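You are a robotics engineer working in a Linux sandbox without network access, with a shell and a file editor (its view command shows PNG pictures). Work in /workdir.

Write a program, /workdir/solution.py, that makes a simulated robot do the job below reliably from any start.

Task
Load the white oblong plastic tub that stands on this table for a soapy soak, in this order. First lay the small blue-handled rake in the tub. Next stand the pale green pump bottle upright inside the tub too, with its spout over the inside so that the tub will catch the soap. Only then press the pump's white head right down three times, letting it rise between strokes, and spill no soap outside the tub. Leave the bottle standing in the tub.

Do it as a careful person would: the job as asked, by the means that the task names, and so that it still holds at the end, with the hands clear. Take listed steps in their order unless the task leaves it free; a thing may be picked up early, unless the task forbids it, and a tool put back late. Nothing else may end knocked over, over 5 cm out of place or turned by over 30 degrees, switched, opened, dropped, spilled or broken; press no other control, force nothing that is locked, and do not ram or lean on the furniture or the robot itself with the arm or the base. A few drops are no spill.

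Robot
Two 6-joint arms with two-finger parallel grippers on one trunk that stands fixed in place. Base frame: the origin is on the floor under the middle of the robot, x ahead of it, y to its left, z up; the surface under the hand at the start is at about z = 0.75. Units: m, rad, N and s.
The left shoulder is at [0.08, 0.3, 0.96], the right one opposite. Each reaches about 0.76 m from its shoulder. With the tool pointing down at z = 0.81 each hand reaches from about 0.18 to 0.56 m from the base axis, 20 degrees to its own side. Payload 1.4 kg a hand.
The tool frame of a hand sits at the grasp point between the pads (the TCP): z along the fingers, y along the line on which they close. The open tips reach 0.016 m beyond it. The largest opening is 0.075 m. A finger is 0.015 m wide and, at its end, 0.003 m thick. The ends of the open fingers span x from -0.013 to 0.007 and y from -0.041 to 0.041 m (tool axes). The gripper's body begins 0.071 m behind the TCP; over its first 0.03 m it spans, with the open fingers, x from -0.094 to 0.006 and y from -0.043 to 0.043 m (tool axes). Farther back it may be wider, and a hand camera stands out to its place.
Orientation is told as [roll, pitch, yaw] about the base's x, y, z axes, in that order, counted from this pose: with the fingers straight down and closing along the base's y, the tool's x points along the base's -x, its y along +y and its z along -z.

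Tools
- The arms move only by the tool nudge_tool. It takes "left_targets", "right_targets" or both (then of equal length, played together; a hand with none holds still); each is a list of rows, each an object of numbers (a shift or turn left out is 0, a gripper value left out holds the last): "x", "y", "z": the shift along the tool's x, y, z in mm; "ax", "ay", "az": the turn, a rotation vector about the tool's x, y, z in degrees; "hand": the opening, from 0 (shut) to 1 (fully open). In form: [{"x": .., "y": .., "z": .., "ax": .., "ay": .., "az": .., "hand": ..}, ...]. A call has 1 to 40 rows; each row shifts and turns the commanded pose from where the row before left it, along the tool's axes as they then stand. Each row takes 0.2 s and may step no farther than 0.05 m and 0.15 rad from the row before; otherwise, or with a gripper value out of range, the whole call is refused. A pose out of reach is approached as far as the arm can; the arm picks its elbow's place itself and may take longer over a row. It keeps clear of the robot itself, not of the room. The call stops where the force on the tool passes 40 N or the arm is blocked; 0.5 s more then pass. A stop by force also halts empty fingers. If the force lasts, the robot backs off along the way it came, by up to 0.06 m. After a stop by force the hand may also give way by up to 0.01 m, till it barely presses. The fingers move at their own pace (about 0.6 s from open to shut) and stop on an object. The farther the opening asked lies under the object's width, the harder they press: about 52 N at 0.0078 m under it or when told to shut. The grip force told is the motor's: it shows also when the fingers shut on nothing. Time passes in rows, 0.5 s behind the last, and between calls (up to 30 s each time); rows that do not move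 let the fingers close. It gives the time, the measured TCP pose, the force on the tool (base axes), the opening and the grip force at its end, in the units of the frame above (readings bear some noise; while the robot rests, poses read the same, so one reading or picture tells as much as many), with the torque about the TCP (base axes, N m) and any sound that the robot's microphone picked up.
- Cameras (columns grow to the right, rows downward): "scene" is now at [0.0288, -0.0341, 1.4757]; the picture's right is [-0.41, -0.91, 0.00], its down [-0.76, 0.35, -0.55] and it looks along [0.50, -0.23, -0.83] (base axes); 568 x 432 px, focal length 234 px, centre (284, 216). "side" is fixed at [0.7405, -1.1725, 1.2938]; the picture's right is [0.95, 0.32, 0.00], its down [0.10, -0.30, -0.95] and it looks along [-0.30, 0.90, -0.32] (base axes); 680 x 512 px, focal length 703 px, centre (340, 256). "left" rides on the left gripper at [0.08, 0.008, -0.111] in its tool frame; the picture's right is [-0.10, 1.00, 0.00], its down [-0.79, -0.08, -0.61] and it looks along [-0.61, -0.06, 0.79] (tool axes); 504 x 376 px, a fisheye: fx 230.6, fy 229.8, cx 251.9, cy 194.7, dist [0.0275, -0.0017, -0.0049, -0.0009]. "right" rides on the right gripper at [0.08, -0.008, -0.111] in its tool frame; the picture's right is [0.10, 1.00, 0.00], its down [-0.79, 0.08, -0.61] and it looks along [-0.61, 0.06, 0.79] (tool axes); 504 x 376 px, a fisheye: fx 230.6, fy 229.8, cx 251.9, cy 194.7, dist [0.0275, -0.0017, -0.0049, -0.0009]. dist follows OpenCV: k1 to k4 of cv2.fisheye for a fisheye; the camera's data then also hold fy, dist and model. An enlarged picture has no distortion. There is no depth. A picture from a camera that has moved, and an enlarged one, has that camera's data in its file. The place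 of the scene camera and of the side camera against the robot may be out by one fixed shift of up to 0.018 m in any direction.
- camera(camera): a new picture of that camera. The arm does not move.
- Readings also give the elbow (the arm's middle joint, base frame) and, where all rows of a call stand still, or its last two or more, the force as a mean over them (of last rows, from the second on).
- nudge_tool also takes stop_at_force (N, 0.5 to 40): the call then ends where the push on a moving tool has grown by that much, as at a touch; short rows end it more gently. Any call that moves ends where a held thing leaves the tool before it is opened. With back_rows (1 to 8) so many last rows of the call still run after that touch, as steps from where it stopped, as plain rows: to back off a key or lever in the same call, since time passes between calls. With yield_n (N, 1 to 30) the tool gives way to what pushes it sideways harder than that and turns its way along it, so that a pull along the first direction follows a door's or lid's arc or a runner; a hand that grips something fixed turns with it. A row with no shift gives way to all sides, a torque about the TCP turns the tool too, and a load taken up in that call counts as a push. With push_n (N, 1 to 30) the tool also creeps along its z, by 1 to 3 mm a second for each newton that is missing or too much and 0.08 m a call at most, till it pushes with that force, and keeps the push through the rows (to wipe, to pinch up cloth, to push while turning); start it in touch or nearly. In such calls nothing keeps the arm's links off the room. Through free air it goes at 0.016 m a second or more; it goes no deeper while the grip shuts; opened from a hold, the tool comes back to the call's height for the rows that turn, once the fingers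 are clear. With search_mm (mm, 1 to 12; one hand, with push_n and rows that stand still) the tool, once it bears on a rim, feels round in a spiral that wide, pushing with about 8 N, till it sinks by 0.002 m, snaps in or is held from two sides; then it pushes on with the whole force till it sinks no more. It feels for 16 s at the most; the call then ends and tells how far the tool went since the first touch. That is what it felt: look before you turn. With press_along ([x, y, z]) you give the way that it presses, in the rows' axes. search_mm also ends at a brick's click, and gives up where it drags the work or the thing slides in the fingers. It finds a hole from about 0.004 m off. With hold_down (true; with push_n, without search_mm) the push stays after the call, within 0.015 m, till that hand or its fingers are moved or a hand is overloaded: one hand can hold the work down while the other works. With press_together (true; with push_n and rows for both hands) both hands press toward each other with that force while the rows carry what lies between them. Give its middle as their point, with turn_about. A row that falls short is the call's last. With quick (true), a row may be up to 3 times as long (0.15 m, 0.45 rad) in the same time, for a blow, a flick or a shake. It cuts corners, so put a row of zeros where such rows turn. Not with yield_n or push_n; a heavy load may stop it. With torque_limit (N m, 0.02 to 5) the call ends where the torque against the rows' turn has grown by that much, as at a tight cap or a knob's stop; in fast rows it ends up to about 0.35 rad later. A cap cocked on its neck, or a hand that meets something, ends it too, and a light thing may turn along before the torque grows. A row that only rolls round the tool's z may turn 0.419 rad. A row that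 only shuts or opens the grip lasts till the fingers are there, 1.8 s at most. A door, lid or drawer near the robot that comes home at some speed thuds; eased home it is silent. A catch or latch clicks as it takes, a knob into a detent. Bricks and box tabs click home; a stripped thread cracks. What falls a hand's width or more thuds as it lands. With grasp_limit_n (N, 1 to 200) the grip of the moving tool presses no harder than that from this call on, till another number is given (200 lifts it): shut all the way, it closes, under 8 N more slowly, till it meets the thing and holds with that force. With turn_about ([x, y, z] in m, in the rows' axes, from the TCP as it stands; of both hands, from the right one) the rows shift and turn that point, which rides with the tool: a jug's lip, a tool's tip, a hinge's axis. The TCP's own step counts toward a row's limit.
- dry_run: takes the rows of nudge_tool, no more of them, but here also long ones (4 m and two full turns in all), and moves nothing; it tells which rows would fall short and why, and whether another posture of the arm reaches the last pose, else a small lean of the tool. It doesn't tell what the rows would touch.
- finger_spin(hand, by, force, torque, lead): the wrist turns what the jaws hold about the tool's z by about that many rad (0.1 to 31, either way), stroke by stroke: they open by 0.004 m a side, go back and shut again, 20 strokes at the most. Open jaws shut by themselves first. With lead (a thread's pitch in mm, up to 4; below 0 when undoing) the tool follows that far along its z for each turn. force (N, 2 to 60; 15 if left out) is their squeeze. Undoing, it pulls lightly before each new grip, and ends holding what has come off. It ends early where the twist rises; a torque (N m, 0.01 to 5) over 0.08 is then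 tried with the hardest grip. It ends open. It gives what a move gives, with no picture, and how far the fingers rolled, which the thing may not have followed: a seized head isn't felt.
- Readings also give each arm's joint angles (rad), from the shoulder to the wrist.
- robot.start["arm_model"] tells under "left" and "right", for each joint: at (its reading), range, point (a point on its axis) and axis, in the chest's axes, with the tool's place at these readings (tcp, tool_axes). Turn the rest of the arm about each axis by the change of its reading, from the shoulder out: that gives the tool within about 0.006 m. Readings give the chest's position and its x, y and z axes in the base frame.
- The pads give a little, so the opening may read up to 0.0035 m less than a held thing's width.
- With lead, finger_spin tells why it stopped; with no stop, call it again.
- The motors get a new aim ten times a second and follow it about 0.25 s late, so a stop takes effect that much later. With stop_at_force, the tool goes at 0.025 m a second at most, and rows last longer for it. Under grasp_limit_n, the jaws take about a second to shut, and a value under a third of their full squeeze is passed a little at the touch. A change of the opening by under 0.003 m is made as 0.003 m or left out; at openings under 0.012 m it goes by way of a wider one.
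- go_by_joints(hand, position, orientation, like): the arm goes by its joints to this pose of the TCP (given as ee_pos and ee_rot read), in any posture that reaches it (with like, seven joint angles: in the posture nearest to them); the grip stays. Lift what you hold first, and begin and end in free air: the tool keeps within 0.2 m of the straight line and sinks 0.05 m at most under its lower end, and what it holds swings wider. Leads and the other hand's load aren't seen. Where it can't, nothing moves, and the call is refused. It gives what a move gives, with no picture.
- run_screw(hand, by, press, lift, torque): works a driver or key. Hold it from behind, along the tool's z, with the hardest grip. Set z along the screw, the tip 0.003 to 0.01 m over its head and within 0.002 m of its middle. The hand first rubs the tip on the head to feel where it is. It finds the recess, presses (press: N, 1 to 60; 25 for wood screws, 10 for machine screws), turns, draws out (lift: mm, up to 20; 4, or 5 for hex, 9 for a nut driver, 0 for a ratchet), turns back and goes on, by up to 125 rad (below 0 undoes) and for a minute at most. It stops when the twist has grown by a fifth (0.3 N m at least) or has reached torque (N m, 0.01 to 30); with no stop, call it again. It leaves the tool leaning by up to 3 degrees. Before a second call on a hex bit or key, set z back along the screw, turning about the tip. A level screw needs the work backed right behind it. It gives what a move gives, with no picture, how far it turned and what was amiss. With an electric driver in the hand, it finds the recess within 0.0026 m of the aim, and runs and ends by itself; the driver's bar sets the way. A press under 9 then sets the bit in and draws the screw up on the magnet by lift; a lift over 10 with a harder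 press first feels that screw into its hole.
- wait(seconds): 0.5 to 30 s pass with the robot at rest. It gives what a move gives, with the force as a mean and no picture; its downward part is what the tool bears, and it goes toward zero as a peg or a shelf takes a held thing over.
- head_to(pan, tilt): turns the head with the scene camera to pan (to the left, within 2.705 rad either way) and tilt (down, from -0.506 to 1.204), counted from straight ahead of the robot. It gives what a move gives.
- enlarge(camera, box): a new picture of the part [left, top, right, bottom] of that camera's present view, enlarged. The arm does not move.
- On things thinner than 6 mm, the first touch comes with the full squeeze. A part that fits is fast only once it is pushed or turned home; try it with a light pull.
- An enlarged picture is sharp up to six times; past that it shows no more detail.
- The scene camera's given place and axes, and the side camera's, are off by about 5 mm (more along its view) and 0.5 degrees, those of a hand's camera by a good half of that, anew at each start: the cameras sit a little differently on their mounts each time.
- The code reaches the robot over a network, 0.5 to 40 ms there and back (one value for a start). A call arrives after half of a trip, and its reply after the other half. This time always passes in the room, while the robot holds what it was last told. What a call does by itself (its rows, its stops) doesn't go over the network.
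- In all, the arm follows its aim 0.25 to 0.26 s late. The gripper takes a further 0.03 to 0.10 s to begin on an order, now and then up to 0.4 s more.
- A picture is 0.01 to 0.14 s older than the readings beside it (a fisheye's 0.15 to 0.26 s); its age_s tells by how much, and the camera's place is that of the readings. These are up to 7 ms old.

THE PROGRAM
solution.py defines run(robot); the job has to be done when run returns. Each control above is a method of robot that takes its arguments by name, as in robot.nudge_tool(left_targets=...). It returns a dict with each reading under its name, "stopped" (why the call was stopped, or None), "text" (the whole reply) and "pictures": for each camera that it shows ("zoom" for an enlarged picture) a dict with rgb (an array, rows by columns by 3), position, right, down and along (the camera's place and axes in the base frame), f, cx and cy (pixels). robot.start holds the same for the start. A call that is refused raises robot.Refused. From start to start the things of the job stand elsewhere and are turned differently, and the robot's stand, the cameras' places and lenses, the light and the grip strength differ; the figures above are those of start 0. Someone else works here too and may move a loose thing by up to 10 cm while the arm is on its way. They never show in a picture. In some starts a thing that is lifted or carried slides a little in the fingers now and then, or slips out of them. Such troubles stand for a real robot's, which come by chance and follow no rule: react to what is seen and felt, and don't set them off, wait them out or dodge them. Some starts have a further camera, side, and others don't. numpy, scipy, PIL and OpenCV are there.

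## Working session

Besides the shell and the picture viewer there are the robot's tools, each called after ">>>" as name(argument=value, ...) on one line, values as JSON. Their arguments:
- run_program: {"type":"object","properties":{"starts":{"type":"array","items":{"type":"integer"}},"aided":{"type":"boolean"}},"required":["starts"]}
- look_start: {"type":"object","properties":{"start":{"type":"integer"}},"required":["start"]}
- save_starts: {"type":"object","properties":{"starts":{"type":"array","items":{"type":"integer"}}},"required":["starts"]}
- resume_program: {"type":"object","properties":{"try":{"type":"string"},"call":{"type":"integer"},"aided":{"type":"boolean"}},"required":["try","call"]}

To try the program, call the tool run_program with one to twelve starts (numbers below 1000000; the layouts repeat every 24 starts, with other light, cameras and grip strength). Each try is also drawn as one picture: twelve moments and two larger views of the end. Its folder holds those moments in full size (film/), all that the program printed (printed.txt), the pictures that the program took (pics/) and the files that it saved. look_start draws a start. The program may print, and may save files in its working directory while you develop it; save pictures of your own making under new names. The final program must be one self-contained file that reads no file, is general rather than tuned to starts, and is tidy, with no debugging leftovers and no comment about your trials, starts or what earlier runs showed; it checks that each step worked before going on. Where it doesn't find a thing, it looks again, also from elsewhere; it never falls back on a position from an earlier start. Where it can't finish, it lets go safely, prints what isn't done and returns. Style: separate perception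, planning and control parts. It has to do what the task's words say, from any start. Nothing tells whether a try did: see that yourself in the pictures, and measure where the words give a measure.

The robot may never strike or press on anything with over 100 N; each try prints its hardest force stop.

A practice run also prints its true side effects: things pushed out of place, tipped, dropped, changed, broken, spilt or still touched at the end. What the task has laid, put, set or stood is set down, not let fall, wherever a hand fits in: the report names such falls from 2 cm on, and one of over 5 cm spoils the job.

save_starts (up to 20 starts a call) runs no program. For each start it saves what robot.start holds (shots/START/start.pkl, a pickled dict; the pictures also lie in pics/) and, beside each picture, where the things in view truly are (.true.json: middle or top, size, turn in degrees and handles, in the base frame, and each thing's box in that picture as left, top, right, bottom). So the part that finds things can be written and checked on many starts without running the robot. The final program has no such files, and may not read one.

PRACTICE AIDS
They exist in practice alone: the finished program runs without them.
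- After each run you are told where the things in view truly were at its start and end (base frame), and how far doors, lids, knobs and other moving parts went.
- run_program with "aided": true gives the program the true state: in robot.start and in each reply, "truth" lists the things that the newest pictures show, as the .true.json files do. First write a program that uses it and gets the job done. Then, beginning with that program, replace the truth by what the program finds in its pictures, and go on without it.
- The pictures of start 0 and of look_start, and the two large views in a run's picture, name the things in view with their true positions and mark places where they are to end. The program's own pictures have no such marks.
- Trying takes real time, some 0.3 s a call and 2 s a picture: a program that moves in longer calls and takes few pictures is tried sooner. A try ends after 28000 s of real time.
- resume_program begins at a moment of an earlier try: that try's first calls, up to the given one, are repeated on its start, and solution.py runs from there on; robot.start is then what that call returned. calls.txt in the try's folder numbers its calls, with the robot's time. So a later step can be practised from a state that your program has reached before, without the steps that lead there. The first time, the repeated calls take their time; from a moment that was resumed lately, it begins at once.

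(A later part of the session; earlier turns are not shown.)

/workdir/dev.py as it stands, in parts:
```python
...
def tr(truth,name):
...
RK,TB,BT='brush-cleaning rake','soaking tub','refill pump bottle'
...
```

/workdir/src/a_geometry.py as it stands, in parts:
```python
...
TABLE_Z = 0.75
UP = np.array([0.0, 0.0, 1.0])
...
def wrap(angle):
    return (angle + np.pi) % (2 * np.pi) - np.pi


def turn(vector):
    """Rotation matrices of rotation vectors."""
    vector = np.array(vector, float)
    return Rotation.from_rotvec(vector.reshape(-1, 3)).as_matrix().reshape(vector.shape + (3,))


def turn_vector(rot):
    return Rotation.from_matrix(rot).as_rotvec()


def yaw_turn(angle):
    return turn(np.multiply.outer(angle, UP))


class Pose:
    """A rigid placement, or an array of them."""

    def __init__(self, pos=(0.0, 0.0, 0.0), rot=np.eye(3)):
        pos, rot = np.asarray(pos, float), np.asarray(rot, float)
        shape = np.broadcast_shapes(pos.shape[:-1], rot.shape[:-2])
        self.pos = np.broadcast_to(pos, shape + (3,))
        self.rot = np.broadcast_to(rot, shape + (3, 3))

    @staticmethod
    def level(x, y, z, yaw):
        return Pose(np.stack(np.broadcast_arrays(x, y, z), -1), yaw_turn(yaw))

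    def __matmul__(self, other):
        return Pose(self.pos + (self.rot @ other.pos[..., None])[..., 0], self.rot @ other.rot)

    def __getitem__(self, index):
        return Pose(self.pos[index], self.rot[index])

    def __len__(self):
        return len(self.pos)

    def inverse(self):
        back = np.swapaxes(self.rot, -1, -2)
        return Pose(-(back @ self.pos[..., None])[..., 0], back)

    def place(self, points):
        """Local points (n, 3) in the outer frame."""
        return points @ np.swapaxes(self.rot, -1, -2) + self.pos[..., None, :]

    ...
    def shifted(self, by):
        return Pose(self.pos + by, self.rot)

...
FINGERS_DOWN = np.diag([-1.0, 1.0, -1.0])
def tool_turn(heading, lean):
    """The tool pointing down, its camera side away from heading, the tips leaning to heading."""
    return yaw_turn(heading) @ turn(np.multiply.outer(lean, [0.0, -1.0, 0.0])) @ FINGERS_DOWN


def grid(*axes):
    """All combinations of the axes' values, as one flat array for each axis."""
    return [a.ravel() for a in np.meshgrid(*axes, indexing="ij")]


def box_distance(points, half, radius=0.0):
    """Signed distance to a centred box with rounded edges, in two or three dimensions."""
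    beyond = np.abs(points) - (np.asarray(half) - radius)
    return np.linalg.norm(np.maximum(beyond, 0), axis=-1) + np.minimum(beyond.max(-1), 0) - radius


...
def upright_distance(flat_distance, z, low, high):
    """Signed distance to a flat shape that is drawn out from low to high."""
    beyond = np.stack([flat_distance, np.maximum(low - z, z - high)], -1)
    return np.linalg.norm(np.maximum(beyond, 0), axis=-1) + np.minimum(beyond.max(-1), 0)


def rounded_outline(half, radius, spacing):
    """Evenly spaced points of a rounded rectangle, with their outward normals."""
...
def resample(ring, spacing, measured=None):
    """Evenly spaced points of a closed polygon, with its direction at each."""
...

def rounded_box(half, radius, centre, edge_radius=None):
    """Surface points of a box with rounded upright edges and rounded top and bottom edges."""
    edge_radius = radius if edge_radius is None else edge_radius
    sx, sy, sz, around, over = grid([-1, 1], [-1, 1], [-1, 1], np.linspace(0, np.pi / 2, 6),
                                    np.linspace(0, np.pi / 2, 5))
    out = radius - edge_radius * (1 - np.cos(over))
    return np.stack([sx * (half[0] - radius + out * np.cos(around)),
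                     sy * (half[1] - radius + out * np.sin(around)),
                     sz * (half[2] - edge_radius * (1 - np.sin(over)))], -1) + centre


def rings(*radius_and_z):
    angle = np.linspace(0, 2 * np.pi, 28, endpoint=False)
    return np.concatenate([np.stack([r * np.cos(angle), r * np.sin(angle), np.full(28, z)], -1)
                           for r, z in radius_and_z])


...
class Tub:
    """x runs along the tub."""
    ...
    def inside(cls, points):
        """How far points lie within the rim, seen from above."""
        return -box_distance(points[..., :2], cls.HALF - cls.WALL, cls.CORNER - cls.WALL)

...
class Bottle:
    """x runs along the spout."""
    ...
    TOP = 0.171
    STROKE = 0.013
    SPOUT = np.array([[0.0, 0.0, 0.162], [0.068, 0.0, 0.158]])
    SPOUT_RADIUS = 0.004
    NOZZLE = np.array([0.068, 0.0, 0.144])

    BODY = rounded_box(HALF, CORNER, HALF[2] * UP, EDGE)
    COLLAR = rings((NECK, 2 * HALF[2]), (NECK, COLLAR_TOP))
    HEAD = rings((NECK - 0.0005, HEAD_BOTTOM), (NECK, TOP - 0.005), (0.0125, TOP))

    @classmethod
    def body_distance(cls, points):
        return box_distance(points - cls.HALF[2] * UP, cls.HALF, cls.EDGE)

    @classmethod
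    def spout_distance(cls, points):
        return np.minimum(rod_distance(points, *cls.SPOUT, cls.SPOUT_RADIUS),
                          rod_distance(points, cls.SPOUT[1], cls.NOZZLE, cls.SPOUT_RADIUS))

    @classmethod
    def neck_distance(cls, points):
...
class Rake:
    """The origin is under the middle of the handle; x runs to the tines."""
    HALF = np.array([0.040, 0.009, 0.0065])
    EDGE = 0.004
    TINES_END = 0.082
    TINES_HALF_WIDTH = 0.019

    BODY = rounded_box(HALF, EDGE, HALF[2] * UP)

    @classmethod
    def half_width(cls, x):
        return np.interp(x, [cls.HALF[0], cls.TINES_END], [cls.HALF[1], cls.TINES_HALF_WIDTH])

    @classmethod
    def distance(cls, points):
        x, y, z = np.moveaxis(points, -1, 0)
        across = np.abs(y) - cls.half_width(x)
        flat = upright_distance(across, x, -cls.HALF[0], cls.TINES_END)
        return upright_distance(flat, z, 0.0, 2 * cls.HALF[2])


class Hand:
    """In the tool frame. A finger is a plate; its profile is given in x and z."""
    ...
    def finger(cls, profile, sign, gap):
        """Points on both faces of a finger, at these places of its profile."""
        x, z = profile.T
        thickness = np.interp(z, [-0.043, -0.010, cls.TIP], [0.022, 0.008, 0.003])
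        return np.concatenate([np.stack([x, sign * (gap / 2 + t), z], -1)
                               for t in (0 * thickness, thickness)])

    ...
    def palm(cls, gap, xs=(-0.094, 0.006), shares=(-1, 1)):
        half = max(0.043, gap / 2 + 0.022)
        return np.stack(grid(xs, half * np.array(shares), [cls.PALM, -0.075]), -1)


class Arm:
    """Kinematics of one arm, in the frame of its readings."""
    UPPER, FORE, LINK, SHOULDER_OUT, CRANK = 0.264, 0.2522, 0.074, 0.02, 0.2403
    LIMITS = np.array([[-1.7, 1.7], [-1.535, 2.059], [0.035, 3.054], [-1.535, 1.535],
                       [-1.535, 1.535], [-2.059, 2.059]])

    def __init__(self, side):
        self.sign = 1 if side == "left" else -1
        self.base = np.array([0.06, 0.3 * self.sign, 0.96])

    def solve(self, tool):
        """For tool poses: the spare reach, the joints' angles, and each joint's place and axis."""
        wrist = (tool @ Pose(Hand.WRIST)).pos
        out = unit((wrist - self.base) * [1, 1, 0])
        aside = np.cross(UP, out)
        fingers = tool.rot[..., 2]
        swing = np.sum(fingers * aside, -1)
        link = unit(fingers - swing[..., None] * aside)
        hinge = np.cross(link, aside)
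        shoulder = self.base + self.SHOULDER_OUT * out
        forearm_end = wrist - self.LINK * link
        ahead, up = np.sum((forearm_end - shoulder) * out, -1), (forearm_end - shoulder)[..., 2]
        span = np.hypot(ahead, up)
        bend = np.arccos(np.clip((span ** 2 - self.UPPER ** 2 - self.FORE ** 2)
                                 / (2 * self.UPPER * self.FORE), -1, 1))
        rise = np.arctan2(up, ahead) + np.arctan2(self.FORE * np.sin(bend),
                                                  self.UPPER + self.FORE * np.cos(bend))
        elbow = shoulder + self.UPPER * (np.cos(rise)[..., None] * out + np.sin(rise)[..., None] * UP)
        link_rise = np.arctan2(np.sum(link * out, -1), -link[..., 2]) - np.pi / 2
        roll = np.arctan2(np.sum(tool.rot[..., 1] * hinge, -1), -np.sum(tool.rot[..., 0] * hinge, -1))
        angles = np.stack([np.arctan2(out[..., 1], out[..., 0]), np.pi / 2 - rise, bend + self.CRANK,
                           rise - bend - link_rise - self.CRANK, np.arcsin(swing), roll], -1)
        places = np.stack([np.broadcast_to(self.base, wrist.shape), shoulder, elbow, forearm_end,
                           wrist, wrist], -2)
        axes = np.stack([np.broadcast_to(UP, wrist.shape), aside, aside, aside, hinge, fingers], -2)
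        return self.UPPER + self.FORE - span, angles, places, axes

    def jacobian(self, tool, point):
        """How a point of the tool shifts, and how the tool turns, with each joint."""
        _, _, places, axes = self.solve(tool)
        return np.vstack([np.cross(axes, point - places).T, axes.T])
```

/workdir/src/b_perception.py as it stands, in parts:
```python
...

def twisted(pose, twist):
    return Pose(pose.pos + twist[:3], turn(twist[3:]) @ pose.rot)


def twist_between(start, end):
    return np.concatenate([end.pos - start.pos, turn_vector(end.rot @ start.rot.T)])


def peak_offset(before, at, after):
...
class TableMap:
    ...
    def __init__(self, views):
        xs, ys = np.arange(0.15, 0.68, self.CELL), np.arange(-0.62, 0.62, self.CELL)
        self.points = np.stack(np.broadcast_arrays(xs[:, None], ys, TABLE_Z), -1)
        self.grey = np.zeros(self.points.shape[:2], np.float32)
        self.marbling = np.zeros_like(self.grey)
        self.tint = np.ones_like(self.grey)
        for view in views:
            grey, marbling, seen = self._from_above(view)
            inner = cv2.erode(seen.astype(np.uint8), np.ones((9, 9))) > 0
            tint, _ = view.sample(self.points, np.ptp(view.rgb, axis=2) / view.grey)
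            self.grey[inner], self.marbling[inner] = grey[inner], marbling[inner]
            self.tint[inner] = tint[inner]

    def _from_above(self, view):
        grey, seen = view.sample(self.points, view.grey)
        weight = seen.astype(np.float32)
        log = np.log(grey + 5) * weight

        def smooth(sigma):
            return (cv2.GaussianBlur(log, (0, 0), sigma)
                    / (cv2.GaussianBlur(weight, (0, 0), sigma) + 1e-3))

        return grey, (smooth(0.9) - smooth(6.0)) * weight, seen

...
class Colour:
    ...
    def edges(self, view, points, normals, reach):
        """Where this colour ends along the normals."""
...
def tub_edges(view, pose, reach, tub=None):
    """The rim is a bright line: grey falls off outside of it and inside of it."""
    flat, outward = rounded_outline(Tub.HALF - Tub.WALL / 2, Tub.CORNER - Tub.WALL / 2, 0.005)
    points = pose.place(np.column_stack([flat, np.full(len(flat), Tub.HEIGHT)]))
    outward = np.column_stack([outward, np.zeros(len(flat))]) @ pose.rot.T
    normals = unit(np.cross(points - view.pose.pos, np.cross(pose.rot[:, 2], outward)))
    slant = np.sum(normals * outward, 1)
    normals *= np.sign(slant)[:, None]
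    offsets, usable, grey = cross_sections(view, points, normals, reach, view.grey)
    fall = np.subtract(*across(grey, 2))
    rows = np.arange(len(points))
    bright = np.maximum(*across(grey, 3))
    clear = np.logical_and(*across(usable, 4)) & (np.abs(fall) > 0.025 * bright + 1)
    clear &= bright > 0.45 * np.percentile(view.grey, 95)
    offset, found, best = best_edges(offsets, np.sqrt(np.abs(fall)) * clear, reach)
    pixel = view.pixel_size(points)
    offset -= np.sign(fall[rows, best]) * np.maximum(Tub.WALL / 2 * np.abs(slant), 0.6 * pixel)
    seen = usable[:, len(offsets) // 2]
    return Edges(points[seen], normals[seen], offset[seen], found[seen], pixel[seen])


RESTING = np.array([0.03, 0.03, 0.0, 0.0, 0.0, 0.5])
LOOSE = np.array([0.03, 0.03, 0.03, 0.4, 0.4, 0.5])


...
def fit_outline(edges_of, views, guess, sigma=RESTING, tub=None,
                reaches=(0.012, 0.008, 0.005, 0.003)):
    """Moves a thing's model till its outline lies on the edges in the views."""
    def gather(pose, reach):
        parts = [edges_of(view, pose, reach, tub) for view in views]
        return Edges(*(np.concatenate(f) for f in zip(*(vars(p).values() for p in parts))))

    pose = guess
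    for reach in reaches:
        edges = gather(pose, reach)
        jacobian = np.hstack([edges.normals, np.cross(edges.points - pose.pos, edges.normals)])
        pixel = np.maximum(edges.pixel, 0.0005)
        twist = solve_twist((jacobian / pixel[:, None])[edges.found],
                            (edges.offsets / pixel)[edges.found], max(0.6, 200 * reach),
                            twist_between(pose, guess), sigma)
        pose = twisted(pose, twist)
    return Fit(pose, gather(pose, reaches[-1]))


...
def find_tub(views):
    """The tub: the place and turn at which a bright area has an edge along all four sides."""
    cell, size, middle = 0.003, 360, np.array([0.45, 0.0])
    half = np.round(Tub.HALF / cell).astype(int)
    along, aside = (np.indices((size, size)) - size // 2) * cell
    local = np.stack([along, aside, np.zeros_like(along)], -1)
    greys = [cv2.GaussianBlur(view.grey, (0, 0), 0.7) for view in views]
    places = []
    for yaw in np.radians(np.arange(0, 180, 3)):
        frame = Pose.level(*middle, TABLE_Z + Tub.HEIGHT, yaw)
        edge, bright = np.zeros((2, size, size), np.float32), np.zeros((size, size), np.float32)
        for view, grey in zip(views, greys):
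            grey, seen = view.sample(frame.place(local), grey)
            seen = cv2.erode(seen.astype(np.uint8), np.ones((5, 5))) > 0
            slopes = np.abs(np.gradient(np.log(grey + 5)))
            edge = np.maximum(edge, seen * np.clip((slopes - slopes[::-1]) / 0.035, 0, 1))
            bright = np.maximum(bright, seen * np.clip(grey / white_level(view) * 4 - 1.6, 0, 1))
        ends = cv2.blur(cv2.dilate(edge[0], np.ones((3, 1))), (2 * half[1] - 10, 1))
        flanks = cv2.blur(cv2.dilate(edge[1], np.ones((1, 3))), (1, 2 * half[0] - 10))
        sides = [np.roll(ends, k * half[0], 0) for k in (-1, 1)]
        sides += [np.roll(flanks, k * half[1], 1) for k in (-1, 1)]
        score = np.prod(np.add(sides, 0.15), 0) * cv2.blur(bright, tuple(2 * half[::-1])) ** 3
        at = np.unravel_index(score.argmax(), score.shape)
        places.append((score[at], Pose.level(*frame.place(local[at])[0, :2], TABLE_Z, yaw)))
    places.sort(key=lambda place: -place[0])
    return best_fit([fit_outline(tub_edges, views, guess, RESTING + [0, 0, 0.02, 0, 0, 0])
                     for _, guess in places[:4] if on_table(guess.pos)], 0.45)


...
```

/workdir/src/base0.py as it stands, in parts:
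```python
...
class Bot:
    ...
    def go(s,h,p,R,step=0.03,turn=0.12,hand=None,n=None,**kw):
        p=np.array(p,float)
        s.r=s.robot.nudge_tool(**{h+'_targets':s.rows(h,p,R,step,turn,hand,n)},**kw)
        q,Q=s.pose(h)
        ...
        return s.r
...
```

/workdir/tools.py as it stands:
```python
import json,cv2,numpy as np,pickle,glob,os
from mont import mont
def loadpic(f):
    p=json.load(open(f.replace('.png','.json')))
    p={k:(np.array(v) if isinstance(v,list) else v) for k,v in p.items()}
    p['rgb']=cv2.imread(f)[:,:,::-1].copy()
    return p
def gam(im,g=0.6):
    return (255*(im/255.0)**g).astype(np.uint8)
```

```bash
cd /workdir; python - <<'E'
import re
p='src/a_geometry.py';s=open(p).read()
s=s.replace('''    def inverse(self):
''','''    @staticmethod
    def joined(*arrays):
        return Pose(np.concatenate([a.pos for a in arrays]), np.concatenate([a.rot for a in arrays]))

    def inverse(self):
''')
s=s.replace('''    HEAD = rings((NECK - 0.0005, HEAD_BOTTOM), (NECK, TOP - 0.005), (0.0125, TOP))
''','''    HEAD = rings((NECK - 0.0005, HEAD_BOTTOM), (NECK, TOP - 0.005), (0.0125, TOP))
    FOOTPRINT = at_height(rounded_outline(HALF[:2], CORNER, 0.012)[0], 0.0)
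    PROBES = np.concatenate([FOOTPRINT, FOOTPRINT + 0.06 * UP, np.linspace(*SPOUT, 5)])
    HEIGHT = TOP
''')
s=s.replace('''    BODY = rounded_box(HALF, EDGE, HALF[2] * UP)

    @classmethod
    def half_width''','''    HEIGHT = 2 * HALF[2]

    BODY = rounded_box(HALF, EDGE, HALF[2] * UP)
    FOOTPRINT = at_height(np.concatenate([
        np.linspace([-HALF[0], side * HALF[1]], [TINES_END, side * TINES_HALF_WIDTH], 9)
        for side in (-1, 1)]), 0.0)
    PROBES = FOOTPRINT

    @classmethod
    def half_width''')
s=s.replace('''    TINES_HALF_WIDTH = 0.019

    HEIGHT''','''    TINES_HALF_WIDTH = 0.019
    HEIGHT''')
s=s.replace("return upright_distance(flat, z, 0.0, 2 * cls.HALF[2])","return upright_distance(flat, z, 0.0, cls.HEIGHT)")
s=s.replace('''def rounded_box(half''','''def at_height(flat, z):
    return np.column_stack([flat, np.full(len(flat), z)])


def rounded_box(half''')
s=s.replace('''        return np.stack(grid(xs, half * np.array(shares), [cls.PALM, -0.075]), -1)
''','''        return np.stack(grid(xs, half * np.array(shares), [cls.PALM, -0.075]), -1)

    @classmethod
    def probes(cls, gap):
        """Balls that cover the hand, as rows of x, y, z and radius."""
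        profile = np.concatenate([cls.BLADE[:2], resample(cls.BLADE, 0.012)[0],
                                  resample(cls.TAIL, 0.016)[0]])
        points = np.concatenate([cls.finger(profile, -1, gap), cls.finger(profile, 1, gap),
                                 cls.palm(gap, np.linspace(-0.094, 0.006, 5), np.linspace(-1, 1, 7))])
        balls = [[*cls.CAMERA, 0.03], [cls.WRIST[0], 0.0, -0.11, 0.04], [*cls.WRIST, 0.045]]
        return np.concatenate([at_height(points, 0.0), balls])


class Beam:
    """The beam that bears the arms, in the base frame."""
    HEIGHT = 0.89

    @classmethod
    def distance(cls, points):
        return upright_distance(points[..., 0] - 0.15, points[..., 2], 0.0, cls.HEIGHT)
''')
s=s.replace('''    """Kinematics of one arm, in the frame of its readings."""''','''    """Kinematics of one arm, and how the tool truly lies against its readings."""''')
s=s.replace('''        self.base = np.array([0.06, 0.3 * self.sign, 0.96])

''','''        self.base = np.array([0.06, 0.3 * self.sign, 0.96])
        self.error = Pose()

    def as_true(self, read):
        return Pose(read.pos + self.error.pos, read.rot @ self.error.rot)

    def as_read(self, tool):
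        return Pose(tool.pos - self.error.pos, tool.rot @ self.error.rot.T)

    def calibrate(self, read, tool):
        self.error = Pose(tool.pos - read.pos, read.rot.T @ tool.rot)

''')
s=s.replace('''        wrist = (tool @ Pose(Hand.WRIST)).pos
''','''        tool = self.as_read(tool)
        wrist = (tool @ Pose(Hand.WRIST)).pos
''')
s=s.replace('''        return np.vstack([np.cross(axes, point - places).T, axes.T])''','''        return np.vstack([np.cross(axes, point - self.error.pos - places).T, axes.T])

    def polar(self, tool):
        """A pose as bearing, radius, height, heading against the bearing, and the turn left over."""
        x, y, _ = tool.pos - self.base
        bearing, heading = np.arctan2(y, x), np.arctan2(-tool.rot[0, 1], tool.rot[1, 1])
        rest = turn_vector(yaw_turn(-heading) @ tool.rot @ FINGERS_DOWN)
        return np.array([bearing, np.hypot(x, y), tool.pos[2], wrap(heading - bearing), *rest])

    def from_polar(self, values):
        bearing, radius, z, heading = np.moveaxis(values[..., :4], -1, 0)
        level = Pose.level(self.base[0] + radius * np.cos(bearing),
                           self.base[1] + radius * np.sin(bearing), z, bearing + heading)
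        return level @ Pose(rot=turn(values[..., 4:]) @ FINGERS_DOWN)''')
open(p,'w').write(s)

p='src/b_perception.py';s=open(p).read()
s=s.replace('''    def _from_above(self, view):
''','''        self.room = self._bare_room()

    def _bare_room(self):
        """For each cell, the distance to the table's front edge or to anything but marble."""
        veins = np.abs(np.gradient(cv2.GaussianBlur(self.marbling, (0, 0), 1.5), axis=1))
        veins = np.percentile(veins[:, 200:700], 40, axis=1)
        front = np.cumsum(0.5 * np.percentile(veins, 70) - veins)[:200].argmax() + 2
        grey, tint = (cv2.GaussianBlur(image, (0, 0), 2) for image in (self.grey, self.tint))
        bare = (tint < 0.16) & (grey < 1.7 * np.median(grey[front:front + 130, 200:700]))
        bare[:front] = False
        return self.CELL * cv2.distanceTransform(bare.astype(np.uint8), cv2.DIST_L2, 5)

    def room_at(self, points):
        cells = np.round((points - self.points[0, 0])[..., :2] / self.CELL).astype(int)
        return self.room[tuple(np.moveaxis(np.clip(cells, 0, np.array(self.room.shape) - 1), -1, 0))]

    def _from_above(self, view):
''',1)
s=s.replace('''            self.tint[inner] = tint[inner]

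        self.room''','''            self.tint[inner] = tint[inner]
        self.room''')
s=s.replace('''RESTING = np.array([0.03, 0.03, 0.0, 0.0, 0.0, 0.5])
LOOSE = np.array([0.03, 0.03, 0.03, 0.4, 0.4, 0.5])
''','''# How far a thing may be from the guess: along and about its own axes.
RESTING = np.array([0.03, 0.03, 0.0, 0.0, 0.0, 0.5])
LEVEL = np.array([0.03, 0.03, 0.02, 0.0, 0.0, 0.5])
HELD = np.array([0.02, 0.005, 0.01, 0.03, 0.2, 0.1])
''')
s=s.replace('''        jacobian = np.hstack([edges.normals, np.cross(edges.points - pose.pos, edges.normals)])
''','''        normals = edges.normals @ pose.rot
        jacobian = np.hstack([normals, np.cross(pose.local(edges.points), normals)])
''')
s=s.replace('''                            twist_between(pose, guess), sigma)
        pose = twisted(pose, twist)
''','''                            twist_between(pose, guess), sigma)
        pose = twisted(pose, twist)
''')
s=s.replace('''def twisted(pose, twist):
    return Pose(pose.pos + twist[:3], turn(twist[3:]) @ pose.rot)


def twist_between(start, end):
    return np.concatenate([end.pos - start.pos, turn_vector(end.rot @ start.rot.T)])
''','''def twisted(pose, twist):
    return pose @ Pose(twist[:3], turn(twist[3:]))


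def twist_between(start, end):
    step = start.inverse() @ end
    return np.concatenate([step.pos, turn_vector(step.rot)])
''')
s=s.replace("RESTING + [0, 0, 0.02, 0, 0, 0])","LEVEL)")
s=s.replace("points = pose.place(np.column_stack([flat, np.full(len(flat), Tub.HEIGHT)]))","points = pose.place(at_height(flat, Tub.HEIGHT))")
s=s.replace("outward = np.column_stack([outward, np.zeros(len(flat))]) @ pose.rot.T","outward = at_height(outward, 0.0) @ pose.rot.T")
open(p,'w').write(s)
E
cat > src/c_planning.py <<'E'


# ======================================================================================
# Planning
# ======================================================================================

SHAPES = {"tub": Tub, "rake": Rake, "bottle": Bottle}
HAND_OVER_COST = 2.0
LIFT = 0.04
OVER_RIM = Tub.HEIGHT + 0.02


def shortfall(value, least, enough):
    """A cost: 0 where the value is enough, 1 at the least that will do, and infinite below."""
    return np.where(value < least, np.inf, np.clip((enough - value) / (enough - least), 0, 1) ** 2)


def margins(arm, tool):
    """The spare reach, the room to the joints' limits, and the distance from the shoulder."""
    spare, angles, _, _ = arm.solve(tool)
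    room = np.minimum(angles - Arm.LIMITS[:, 0], Arm.LIMITS[:, 1] - angles).min(-1)
    return spare, room, np.linalg.norm((tool.pos - arm.base)[..., :2], axis=-1)


def strain(arm, tool):
    spare, room, radius = margins(arm, tool)
    return shortfall(spare, 0.008, 0.045) + shortfall(room, 0.06, 0.3) + shortfall(radius, 0.2, 0.25)


class Obstacles:
    """The things of a scene, but for those that are left out, and the robot's beam."""

    def __init__(self, scene, *left_out):
        self.bodies = [(SHAPES[name], pose) for name, pose in scene.items() if name not in left_out]
        self.bodies.append((Beam, Pose()))

    def clearance(self, poses, probes):
        """For each pose, the least distance from the balls that it carries to an obstacle."""
        points = poses.place(probes[:, :3])
        radii = np.broadcast_to(probes[:, 3], points.shape[:-1])
        distance = np.full(radii.shape, 0.05)
        for shape, pose in self.bodies:
            low = points[..., 2] - radii < pose.pos[2] + shape.HEIGHT + 0.05
            if shape is Beam:
                low &= points[..., 0] < 0.25
            distance[low] = np.minimum(distance[low],
                                       shape.distance(pose.local(points[low])) - radii[low])
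        return distance.min(-1)


@dataclass
class Handling:
    """How a thing is gripped. Grasps are tool poses in its frame; backs lead away from them."""
    name: str
    width: float
    opening: float
    release: float
    grasps: Pose
    backs: np.ndarray
    costs: np.ndarray

    @property
    def shape(self):
        return SHAPES[self.name]


def rake_handling():
    """Across the middle of the handle, from straight above."""
    heading, lean = grid([0, np.pi], np.radians([-20, -10, 0, 10, 20, 30, 40]))
    rot = tool_turn(heading, lean)
    tips = (rot @ np.insert(Hand.BLADE[:2], 1, 0, axis=1).T)[:, 2].min(1)
    grasps = Pose(np.multiply.outer(0.0015 - tips, UP) - Hand.TIP * rot[:, :, 2] * [1, 1, 0], rot)
    return Handling("rake", 2 * Rake.HALF[1], 0.05, 0.036, grasps, np.tile(0.085 * UP, (len(lean), 1)),
                    np.square(lean / 0.7))


def bottle_handling():
    """By the collar, with the spout running out between the fingers."""
    heading, lean = grid(np.radians(np.arange(0, 360, 10)), np.radians([0, 10, 20, 28, 35]))
    grasps = Pose(0.129 * UP, tool_turn(heading, lean)) @ Pose([0.005, 0.0, 0.0])

    def clearance(gap, distance):
        probes = Hand.probes(gap)
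        return (distance(grasps.place(probes[:, :3])) - probes[:, 3]).min(-1)

    costs = (shortfall(clearance(Hand.OPENING, Bottle.distance), 0.001, 0.005) / 2
             + shortfall(clearance(2 * Bottle.NECK, Bottle.spout_distance), -0.001, 0.006)
             + np.square(lean / 0.7) + 2 * np.square(np.sin(heading)))
    keep = np.isfinite(costs) & (np.abs(np.sin(heading)) < 0.55)
    return Handling("bottle", 2 * Bottle.NECK, Hand.OPENING, 0.065, grasps[keep],
                    -0.08 * grasps.rot[keep, :, 2], costs[keep])


def grasp_cost(arm, handling, grasp, back, places, lifts, gap, obstacles):
    """What it costs to take the thing from each place, or to leave it there, in this grasp."""
    tool, standoff = places @ grasp, places @ grasp.shifted(back)
    cost = np.maximum.reduce([strain(arm, pose) for pose in
                              (tool, standoff, tool.shifted(np.multiply.outer(lifts, UP)))])
    within = np.isfinite(cost)
    probes = Hand.probes(gap)
    tallest = max(shape.HEIGHT for shape, _ in obstacles.bodies[:-1])
    probes = probes[(grasp.place(probes[:, :3])[:, 2] < tallest + 0.02) | (probes[:, 3] > 0)]
    clearance = np.minimum(obstacles.clearance(tool[within], probes),
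                           obstacles.clearance(standoff[within], probes))
    cost[within] += 2 * shortfall(clearance, 0.004, 0.02)
    return cost


def press_poses(arm, bottles):
    """For each bottle, tool poses that put the lowest corner of the fingertips on the pump."""
    tops = (bottles @ Pose(Bottle.TOP * UP)).pos
    bearing = np.arctan2(*(tops - arm.base)[:, 1::-1].T)
    leans = np.radians([11, 16, 22, 30, 38])
    rot = tool_turn(bearing[:, None], leans)
    tools = Pose(tops[:, None], rot) @ Pose([-Hand.BLADE[0, 0], 0.0, -Hand.TIP])
    cost = np.maximum(strain(arm, tools), strain(arm, tools.shifted(0.03 * UP)))
    return tools, cost + np.square((leans - leans[0]) / 0.3)


def room_in_tub(shape, local):
    return -box_distance(local.place(shape.FOOTPRINT)[..., :2], Tub.FLOOR_HALF, 0.012).max(-1)


def nozzle_inside(local):
    return Tub.inside(local.place(Bottle.NOZZLE[None]))[..., 0]


def tub_places(shape, tub):
    """Places on the tub's floor, with their costs."""
    x, y, yaw = grid(np.linspace(-0.096, 0.096, 17), np.linspace(-0.04, 0.04, 7),
                     np.radians(np.arange(0, 360, 12)))
    local = Pose.level(x, y, Tub.FLOOR, yaw)
    cost = shortfall(room_in_tub(shape, local), 0.008, 0.02)
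    if shape is Bottle:
        cost += 2 * shortfall(nozzle_inside(local), 0.032, 0.06)
    keep = np.isfinite(cost)
    return tub @ local[keep], cost[keep]


def table_places(handling, scene, table):
    """Bare places on the table, at which a thing may change hands or grasps, with their costs."""
    x, y, yaw = grid(np.arange(0.27, 0.5, 0.025), np.arange(-0.3, 0.31, 0.03),
                     np.radians(np.arange(0, 360, 20)))
    places = Pose.level(x, y, TABLE_Z, yaw)
    cost = shortfall(table.room_at(places.place(handling.shape.FOOTPRINT)).min(-1), 0.008, 0.05)
    clearance = Obstacles(scene, handling.name).clearance(places, at_height(handling.shape.PROBES, 0))
    cost += shortfall(clearance, 0.015, 0.05)
    keep = np.isfinite(cost) & (Tub.inside(scene["tub"].local(places.pos)) < 0)
    return places[keep], cost[keep]


def apart_cost(rakes, bottles):
    """For each pair of places (rake, bottle), the cost of their nearness."""
    points = rakes.place(Rake.FOOTPRINT)
    gaps = [box_distance(bottles[k].local(points)[..., :2], Bottle.HALF[:2], Bottle.CORNER).min(-1)
            for k in range(len(bottles))]
    return shortfall(np.reshape(gaps, (len(bottles), len(rakes))).T, 0.008, 0.025)


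def bottle_goals(scene, arms):
    places, cost = tub_places(Bottle, scene["tub"])
    return places, cost + np.min([press_poses(arm, places)[1].min(-1) for arm in arms], 0)


def goals_for(name, scene, arms):
    """Where in the tub the thing may go. The rake leaves the bottle a good place."""
    bottles, bottle_cost = bottle_goals(scene, arms)
    if name == "bottle":
        return bottles, bottle_cost + apart_cost(scene["rake"][None], bottles)[0]
    handling, obstacles = bottle_handling(), Obstacles(scene, "rake", "bottle")
    bottle_cost += np.min([
        cost + grasp_cost(arm, handling, handling.grasps[k], handling.backs[k], bottles, OVER_RIM,
                          handling.release, obstacles)
        for arm in arms for k, cost in enumerate(handling.costs)], 0)
    good = np.argsort(bottle_cost)[:240:3]
    rakes, cost = tub_places(Rake, scene["tub"])
    return rakes, cost + (apart_cost(rakes, bottles[good]) + bottle_cost[good]).min(1)


class Transfer:
    """The cheapest way of a thing into the tub, if need be by way of places on the table."""

    def __init__(self, handling, scene, table, arms):
        self.handling, self.scene, self.arms = handling, dict(scene), arms
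        self.obstacles = Obstacles(scene, handling.name)
        goals, goal_cost = goals_for(handling.name, scene, arms)
        keep = np.isfinite(goal_cost)
        stops, stop_cost = table_places(handling, scene, table)
        self.places = Pose.joined(goals[keep], stops)
        on_table = np.arange(len(self.places)) >= keep.sum()
        self.lifts = np.where(on_table, LIFT, OVER_RIM)
        costs = self._grasp_costs(self.places, self.lifts, handling.release)
        self.remaining = np.concatenate([goal_cost[keep], np.full(len(stops), np.inf)])
        for _ in range(2):
            onward = (costs + self.remaining).min(-1, keepdims=True, initial=np.inf)
            self.remaining[on_table] = (HAND_OVER_COST + stop_cost
                                        + (costs[..., on_table] + onward).min((0, 1)))
        self.onward = (costs + self.remaining).min(-1, initial=np.inf)

    def _grasp_costs(self, places, lifts, gap):
        handling = self.handling
        return np.array([[cost / 2 + grasp_cost(arm, handling, handling.grasps[k], handling.backs[k],
                                                places, lifts, gap, self.obstacles)
                          for k, cost in enumerate(handling.costs)] for arm in self.arms])

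    def best_grasp(self, gap):
        """The cost, the arm's number and the grasp's number."""
        thing = self.scene[self.handling.name][None]
        cost = self._grasp_costs(thing, LIFT, gap)[..., 0] + self.onward
        arm, grasp = np.unravel_index(cost.argmin(), cost.shape)
        return cost[arm, grasp], arm, grasp

    def best_places(self, arm, grasp, back):
        """For a thing that is held, the places and the lifts over them, from the best one on."""
        cost = self.remaining + grasp_cost(arm, self.handling, grasp, back, self.places, self.lifts,
                                           self.handling.release, self.obstacles)
        order = np.argsort(cost)[:np.isfinite(cost).sum()]
        return self.places[order], self.lifts[order]


def route(arm, start, end, probes, obstacles):
    """Tool poses from start to end: up, round the shoulder, and down. None if there is no way."""
    first, last = arm.polar(start), arm.polar(end)
    rise, pull_first, pull_last = grid([0.0, 0.03, 0.06, 0.1, 0.15], *[[0.0, 0.04, 0.09, 0.16]] * 2)
    corners = np.tile([first, first, last, last], (len(rise), 1, 1))
    corners[:, 1:3, 2] = max(first[2], last[2]) + rise[:, None]
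    corners[:, 1:3, 1] -= np.stack([pull_first, pull_last], -1)
    ways = arm.from_polar(np.concatenate([np.linspace(corners[:, k], corners[:, k + 1], count, axis=1)
                                          for k, count in enumerate((9, 26, 9))], 1))
    length = ways[:, 1:].distance(ways[:, :-1]).sum(1)
    cost = 3 * length
    for value, least, enough in zip(margins(arm, ways), (0.004, 0.03, 0.19), (0.02, 0.15, 0.24)):
        at_ends = np.minimum(value[:, 0], value[:, -1])
        cost += shortfall(value.min(1), np.minimum(least, at_ends - least / 2), enough) / 2
    within = np.isfinite(cost)
    if not within.any():
        return None
    ways, cost = ways[within], cost[within]
    clearance = obstacles.clearance(ways, probes)
    wanted = np.minimum.reduce([np.full(clearance.shape, 0.04),
                                clearance[:, :1] + 0.15 * ways.distance(start),
                                clearance[:, -1:] + 0.15 * ways.distance(end)])
    cost += 60 * (wanted - clearance).max(1)
    cost[(clearance < np.minimum(wanted / 2, wanted - 0.003)).any(1)] = np.inf
    return ways[cost.argmin()] if np.isfinite(cost.min()) else None
E
cat > t6.py <<'E'
from dev import *
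import time,sys
class FakeTable:
    def __init__(s,T):
        s.front=[t for t in T if t['name']=='centre table drawer'][0]['handles'][0][0]-0.003
        s.T=T
    def room_at(s,p): return np.clip(np.minimum(p[...,0]-s.front,s.front+0.25-p[...,0]),0,1)
def truth_of(s):
    T=[]
    for f in sorted(glob.glob(f'shots/{s}/pics/*.true.json')): T+=json.load(open(f))['things']
    return T
arms=[Arm('left'),Arm('right')]
H=[rake_handling(),bottle_handling()]
if __name__=='__main__':
  g=H[1].grasps;print([(round(np.degrees(np.arctan2(-r[0,1],r[1,1]))),round(np.degrees(np.arccos(-r[2,2]))),round(c,1)) for r,c in zip(g.rot,H[1].costs)])
  for s in range(24):
    T=truth_of(s);scene=dict(tub=tr(T,TB),rake=tr(T,RK),bottle=tr(T,BT))
    if any(v is None for v in scene.values()): print(s,'missing');continue
    table=FakeTable(T);o=f'{s}:';t=time.time()
    for h in H:
        for hop in range(4):
            X=Transfer(h,scene,table,arms);c,a,k=X.best_grasp(h.opening)
            if not np.isfinite(c): o+=' NOPLAN';break
            P,Ls=X.best_places(arms[a],h.grasps[k],h.backs[k])
            st=(scene[h.name]@h.grasps[k]).shifted(LIFT*UP);pr=np.concatenate([Hand.probes(h.width),at_height(h.grasps[k].local(h.shape.PROBES),0)])
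            for i in range(20):
                w=route(arms[a],st,(P[i]@h.grasps[k]).shifted(Ls[i]*UP),pr,X.obstacles)
                if w is not None: break
            scene[h.name]=P[i]
            o+=f" {h.name[0]}{'LR'[a]} c{c:.1f} l{np.degrees(np.arccos(-h.grasps.rot[k,2,2])):.0f} i{i} z{w.pos[:,2].max() if w is not None else 0:.2f}"
            if Ls[i]>LIFT: break
    l=scene['tub'].inverse()@scene['bottle'];pc=[press_poses(a,scene['bottle'][None])[1][0] for a in arms]
    print(o,f'noz{nozzle_inside(l):.3f} room{room_in_tub(Bottle,l):.3f} press{np.argmin(pc)}',f'{time.time()-t:.1f}s',flush=True)
E
python t6.py
```

```text
Traceback (most recent call last):
  File "/workdir/t6.py", line 1, in <module>
    from dev import *
  File "/workdir/dev.py", line 2, in <module>
    for f in sorted(glob.glob('/workdir/src/[a-e]_*.py')): exec(compile(open(f).read(),f,'exec'))
                                                           ~~~~^^^^^^^^^^^^^^^^^^^^^^^^^^^^^^^^^^
  File "/workdir/src/a_geometry.py", line 248, in <module>
    class Rake:
  File "/workdir/src/a_geometry.py", line 258, in Rake
    np.linspace([-HALF[0], side * HALF[1]], [TINES_END, side * TINES_HALF_WIDTH], 9)
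                  ^^^^
NameError: name 'HALF' is not defined
```

```bash
cd /workdir; python - <<'E'
p='src/a_geometry.py';s=open(p).read()
s=s.replace('''    FOOTPRINT = at_height(np.concatenate([
        np.linspace([-HALF[0], side * HALF[1]], [TINES_END, side * TINES_HALF_WIDTH], 9)
        for side in (-1, 1)]), 0.0)
''','''    FLANK = np.linspace([-HALF[0], HALF[1], 0.0], [TINES_END, TINES_HALF_WIDTH, 0.0], 9)
    FOOTPRINT = np.concatenate([FLANK, FLANK * [1, -1, 1]])
''')
open(p,'w').write(s)
E
python t6.py
```

```text
/workdir/t6.py:15: RuntimeWarning: invalid value encountered in arccos
  g=H[1].grasps;print([(round(np.degrees(np.arctan2(-r[0,1],r[1,1]))),round(np.degrees(np.arccos(-r[2,2]))),round(c,1)) for r,c in zip(g.rot,H[1].costs)])
Traceback (most recent call last):
  File "/workdir/t6.py", line 15, in <module>
    g=H[1].grasps;print([(round(np.degrees(np.arctan2(-r[0,1],r[1,1]))),round(np.degrees(np.arccos(-r[2,2]))),round(c,1)) for r,c in zip(g.rot,H[1].costs)])
                                                                        ~~~~~^^^^^^^^^^^^^^^^^^^^^^^^^^^^^^^^
ValueError: cannot convert float NaN to integer
```

```bash
cd /workdir; sed -i 's/np.arccos(-r\[2,2\])/np.arccos(min(1,-r[2,2]))/; s/np.arccos(-h.grasps.rot\[k,2,2\])/np.arccos(min(1,-h.grasps.rot[k,2,2]))/' t6.py; python t6.py
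```

```text
[(0, 0, np.float64(0.0)), (0, 10, np.float64(0.1)), (0, 20, np.float64(0.2)), (0, 28, np.float64(0.5)), (0, 35, np.float64(0.8)), (10, 0, np.float64(0.5)), (10, 10, np.float64(0.1)), (10, 20, np.float64(0.3)), (10, 28, np.float64(0.5)), (10, 35, np.float64(0.8)), (20, 10, np.float64(0.9)), (20, 20, np.float64(1.0)), (20, 28, np.float64(0.8)), (20, 35, np.float64(1.0)), (30, 10, np.float64(1.0)), (30, 28, np.float64(1.4)), (30, 35, np.float64(1.6)), (150, 0, np.float64(0.6)), (150, 10, np.float64(1.1)), (150, 20, np.float64(1.3)), (150, 28, np.float64(1.7)), (150, 35, np.float64(2.2)), (160, 0, np.float64(0.2)), (160, 10, np.float64(0.3)), (160, 20, np.float64(0.5)), (160, 28, np.float64(1.1)), (170, 0, np.float64(0.1)), (170, 10, np.float64(0.1)), (170, 20, np.float64(0.3)), (170, 28, np.float64(0.5)), (170, 35, np.float64(0.9)), (180, 0, np.float64(0.0)), (180, 10, np.float64(0.1)), (180, 20, np.float64(0.2)), (180, 28, np.float64(0.5)), (180, 35, np.float64(1.5)), (-170, 0, np.float64(0.1)), (-170, 10, np.float64(0.1)), (-170, 20, np.float64(0.3)), (-170, 28, np.float64(0.5)), (-170, 35, np.float64(0.9)), (-160, 0, np.float64(0.2)), (-160, 10, np.float64(0.3)), (-160, 20, np.float64(0.5)), (-160, 28, np.float64(1.1)), (-150, 0, np.float64(0.6)), (-150, 10, np.float64(1.1)), (-150, 20, np.float64(1.3)), (-150, 28, np.float64(1.7)), (-150, 35, np.float64(2.2)), (-30, 10, np.float64(1.0)), (-30, 28, np.float64(1.4)), (-30, 35, np.float64(1.6)), (-20, 10, np.float64(0.9)), (-20, 20, np.float64(1.0)), (-20, 28, np.float64(0.8)), (-20, 35, np.float64(1.0)), (-10, 0, np.float64(0.5)), (-10, 10, np.float64(0.1)), (-10, 20, np.float64(0.3)), (-10, 28, np.float64(0.5)), (-10, 35, np.float64(0.8))]
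0: rR c1.7 l30 i0 z1.02 bR c1.0 l28 i0 z1.00 noz0.072 room0.027 press7 5.1s
1: rL c2.1 l0 i0 z0.81 rR c0.1 l10 i0 z0.90 bR c1.0 l35 i0 z1.00 noz0.072 room0.027 press5 9.5s
2: rL c2.2 l0 i0 z0.84 rR c0.2 l10 i0 z0.90 bR c0.5 l28 i0 z1.00 noz0.072 room0.027 press5 9.2s
3: rL c2.2 l0 i0 z0.81 rR c0.1 l10 i0 z0.90 bR c1.3 l35 i0 z1.00 noz0.072 room0.027 press5 8.2s
4: rL c2.1 l0 i0 z0.84 rR c0.1 l10 i0 z0.90 bR c0.8 l35 i0 z1.00 noz0.072 room0.027 press5 9.4s
5: rL c2.5 l0 i0 z0.84 rR c0.5 l0 i0 z0.90 bR c1.0 l28 i0 z1.00 noz0.058 room0.022 press5 9.2s
6: rL c2.3 l0 i0 z0.81 rR c0.2 l10 i0 z0.90 bL c2.5 l20 i0 z0.92 bR c0.1 l10 i0 z1.01 noz0.072 room0.027 press5 6.8s
7: rL c2.3 l0 i0 z0.81 rR c0.2 l10 i0 z0.90 bR c1.9 l35 i0 z1.00 noz0.072 room0.027 press5 6.4s
8: rR c0.6 l20 i0 z0.90 bL c3.5 l35 i0 z0.92 bR c0.4 l20 i0 z1.01 noz0.059 room0.015 press5 5.5sTraceback (most recent call last):
  File "/workdir/t6.py", line 19, in <module>
    table=FakeTable(T);o=f'{s}:';t=time.time()
  File "/workdir/t6.py", line 5, in __init__
    s.front=[t for t in T if t['name']=='centre table drawer'][0]['handles'][0][0]-0.003
            ~~~~~~~~~~~~~~~~~~~~~~~~~~~~~~~~~~~~~~~~~~~~~~~~~~^^^
IndexError: list index out of range
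```

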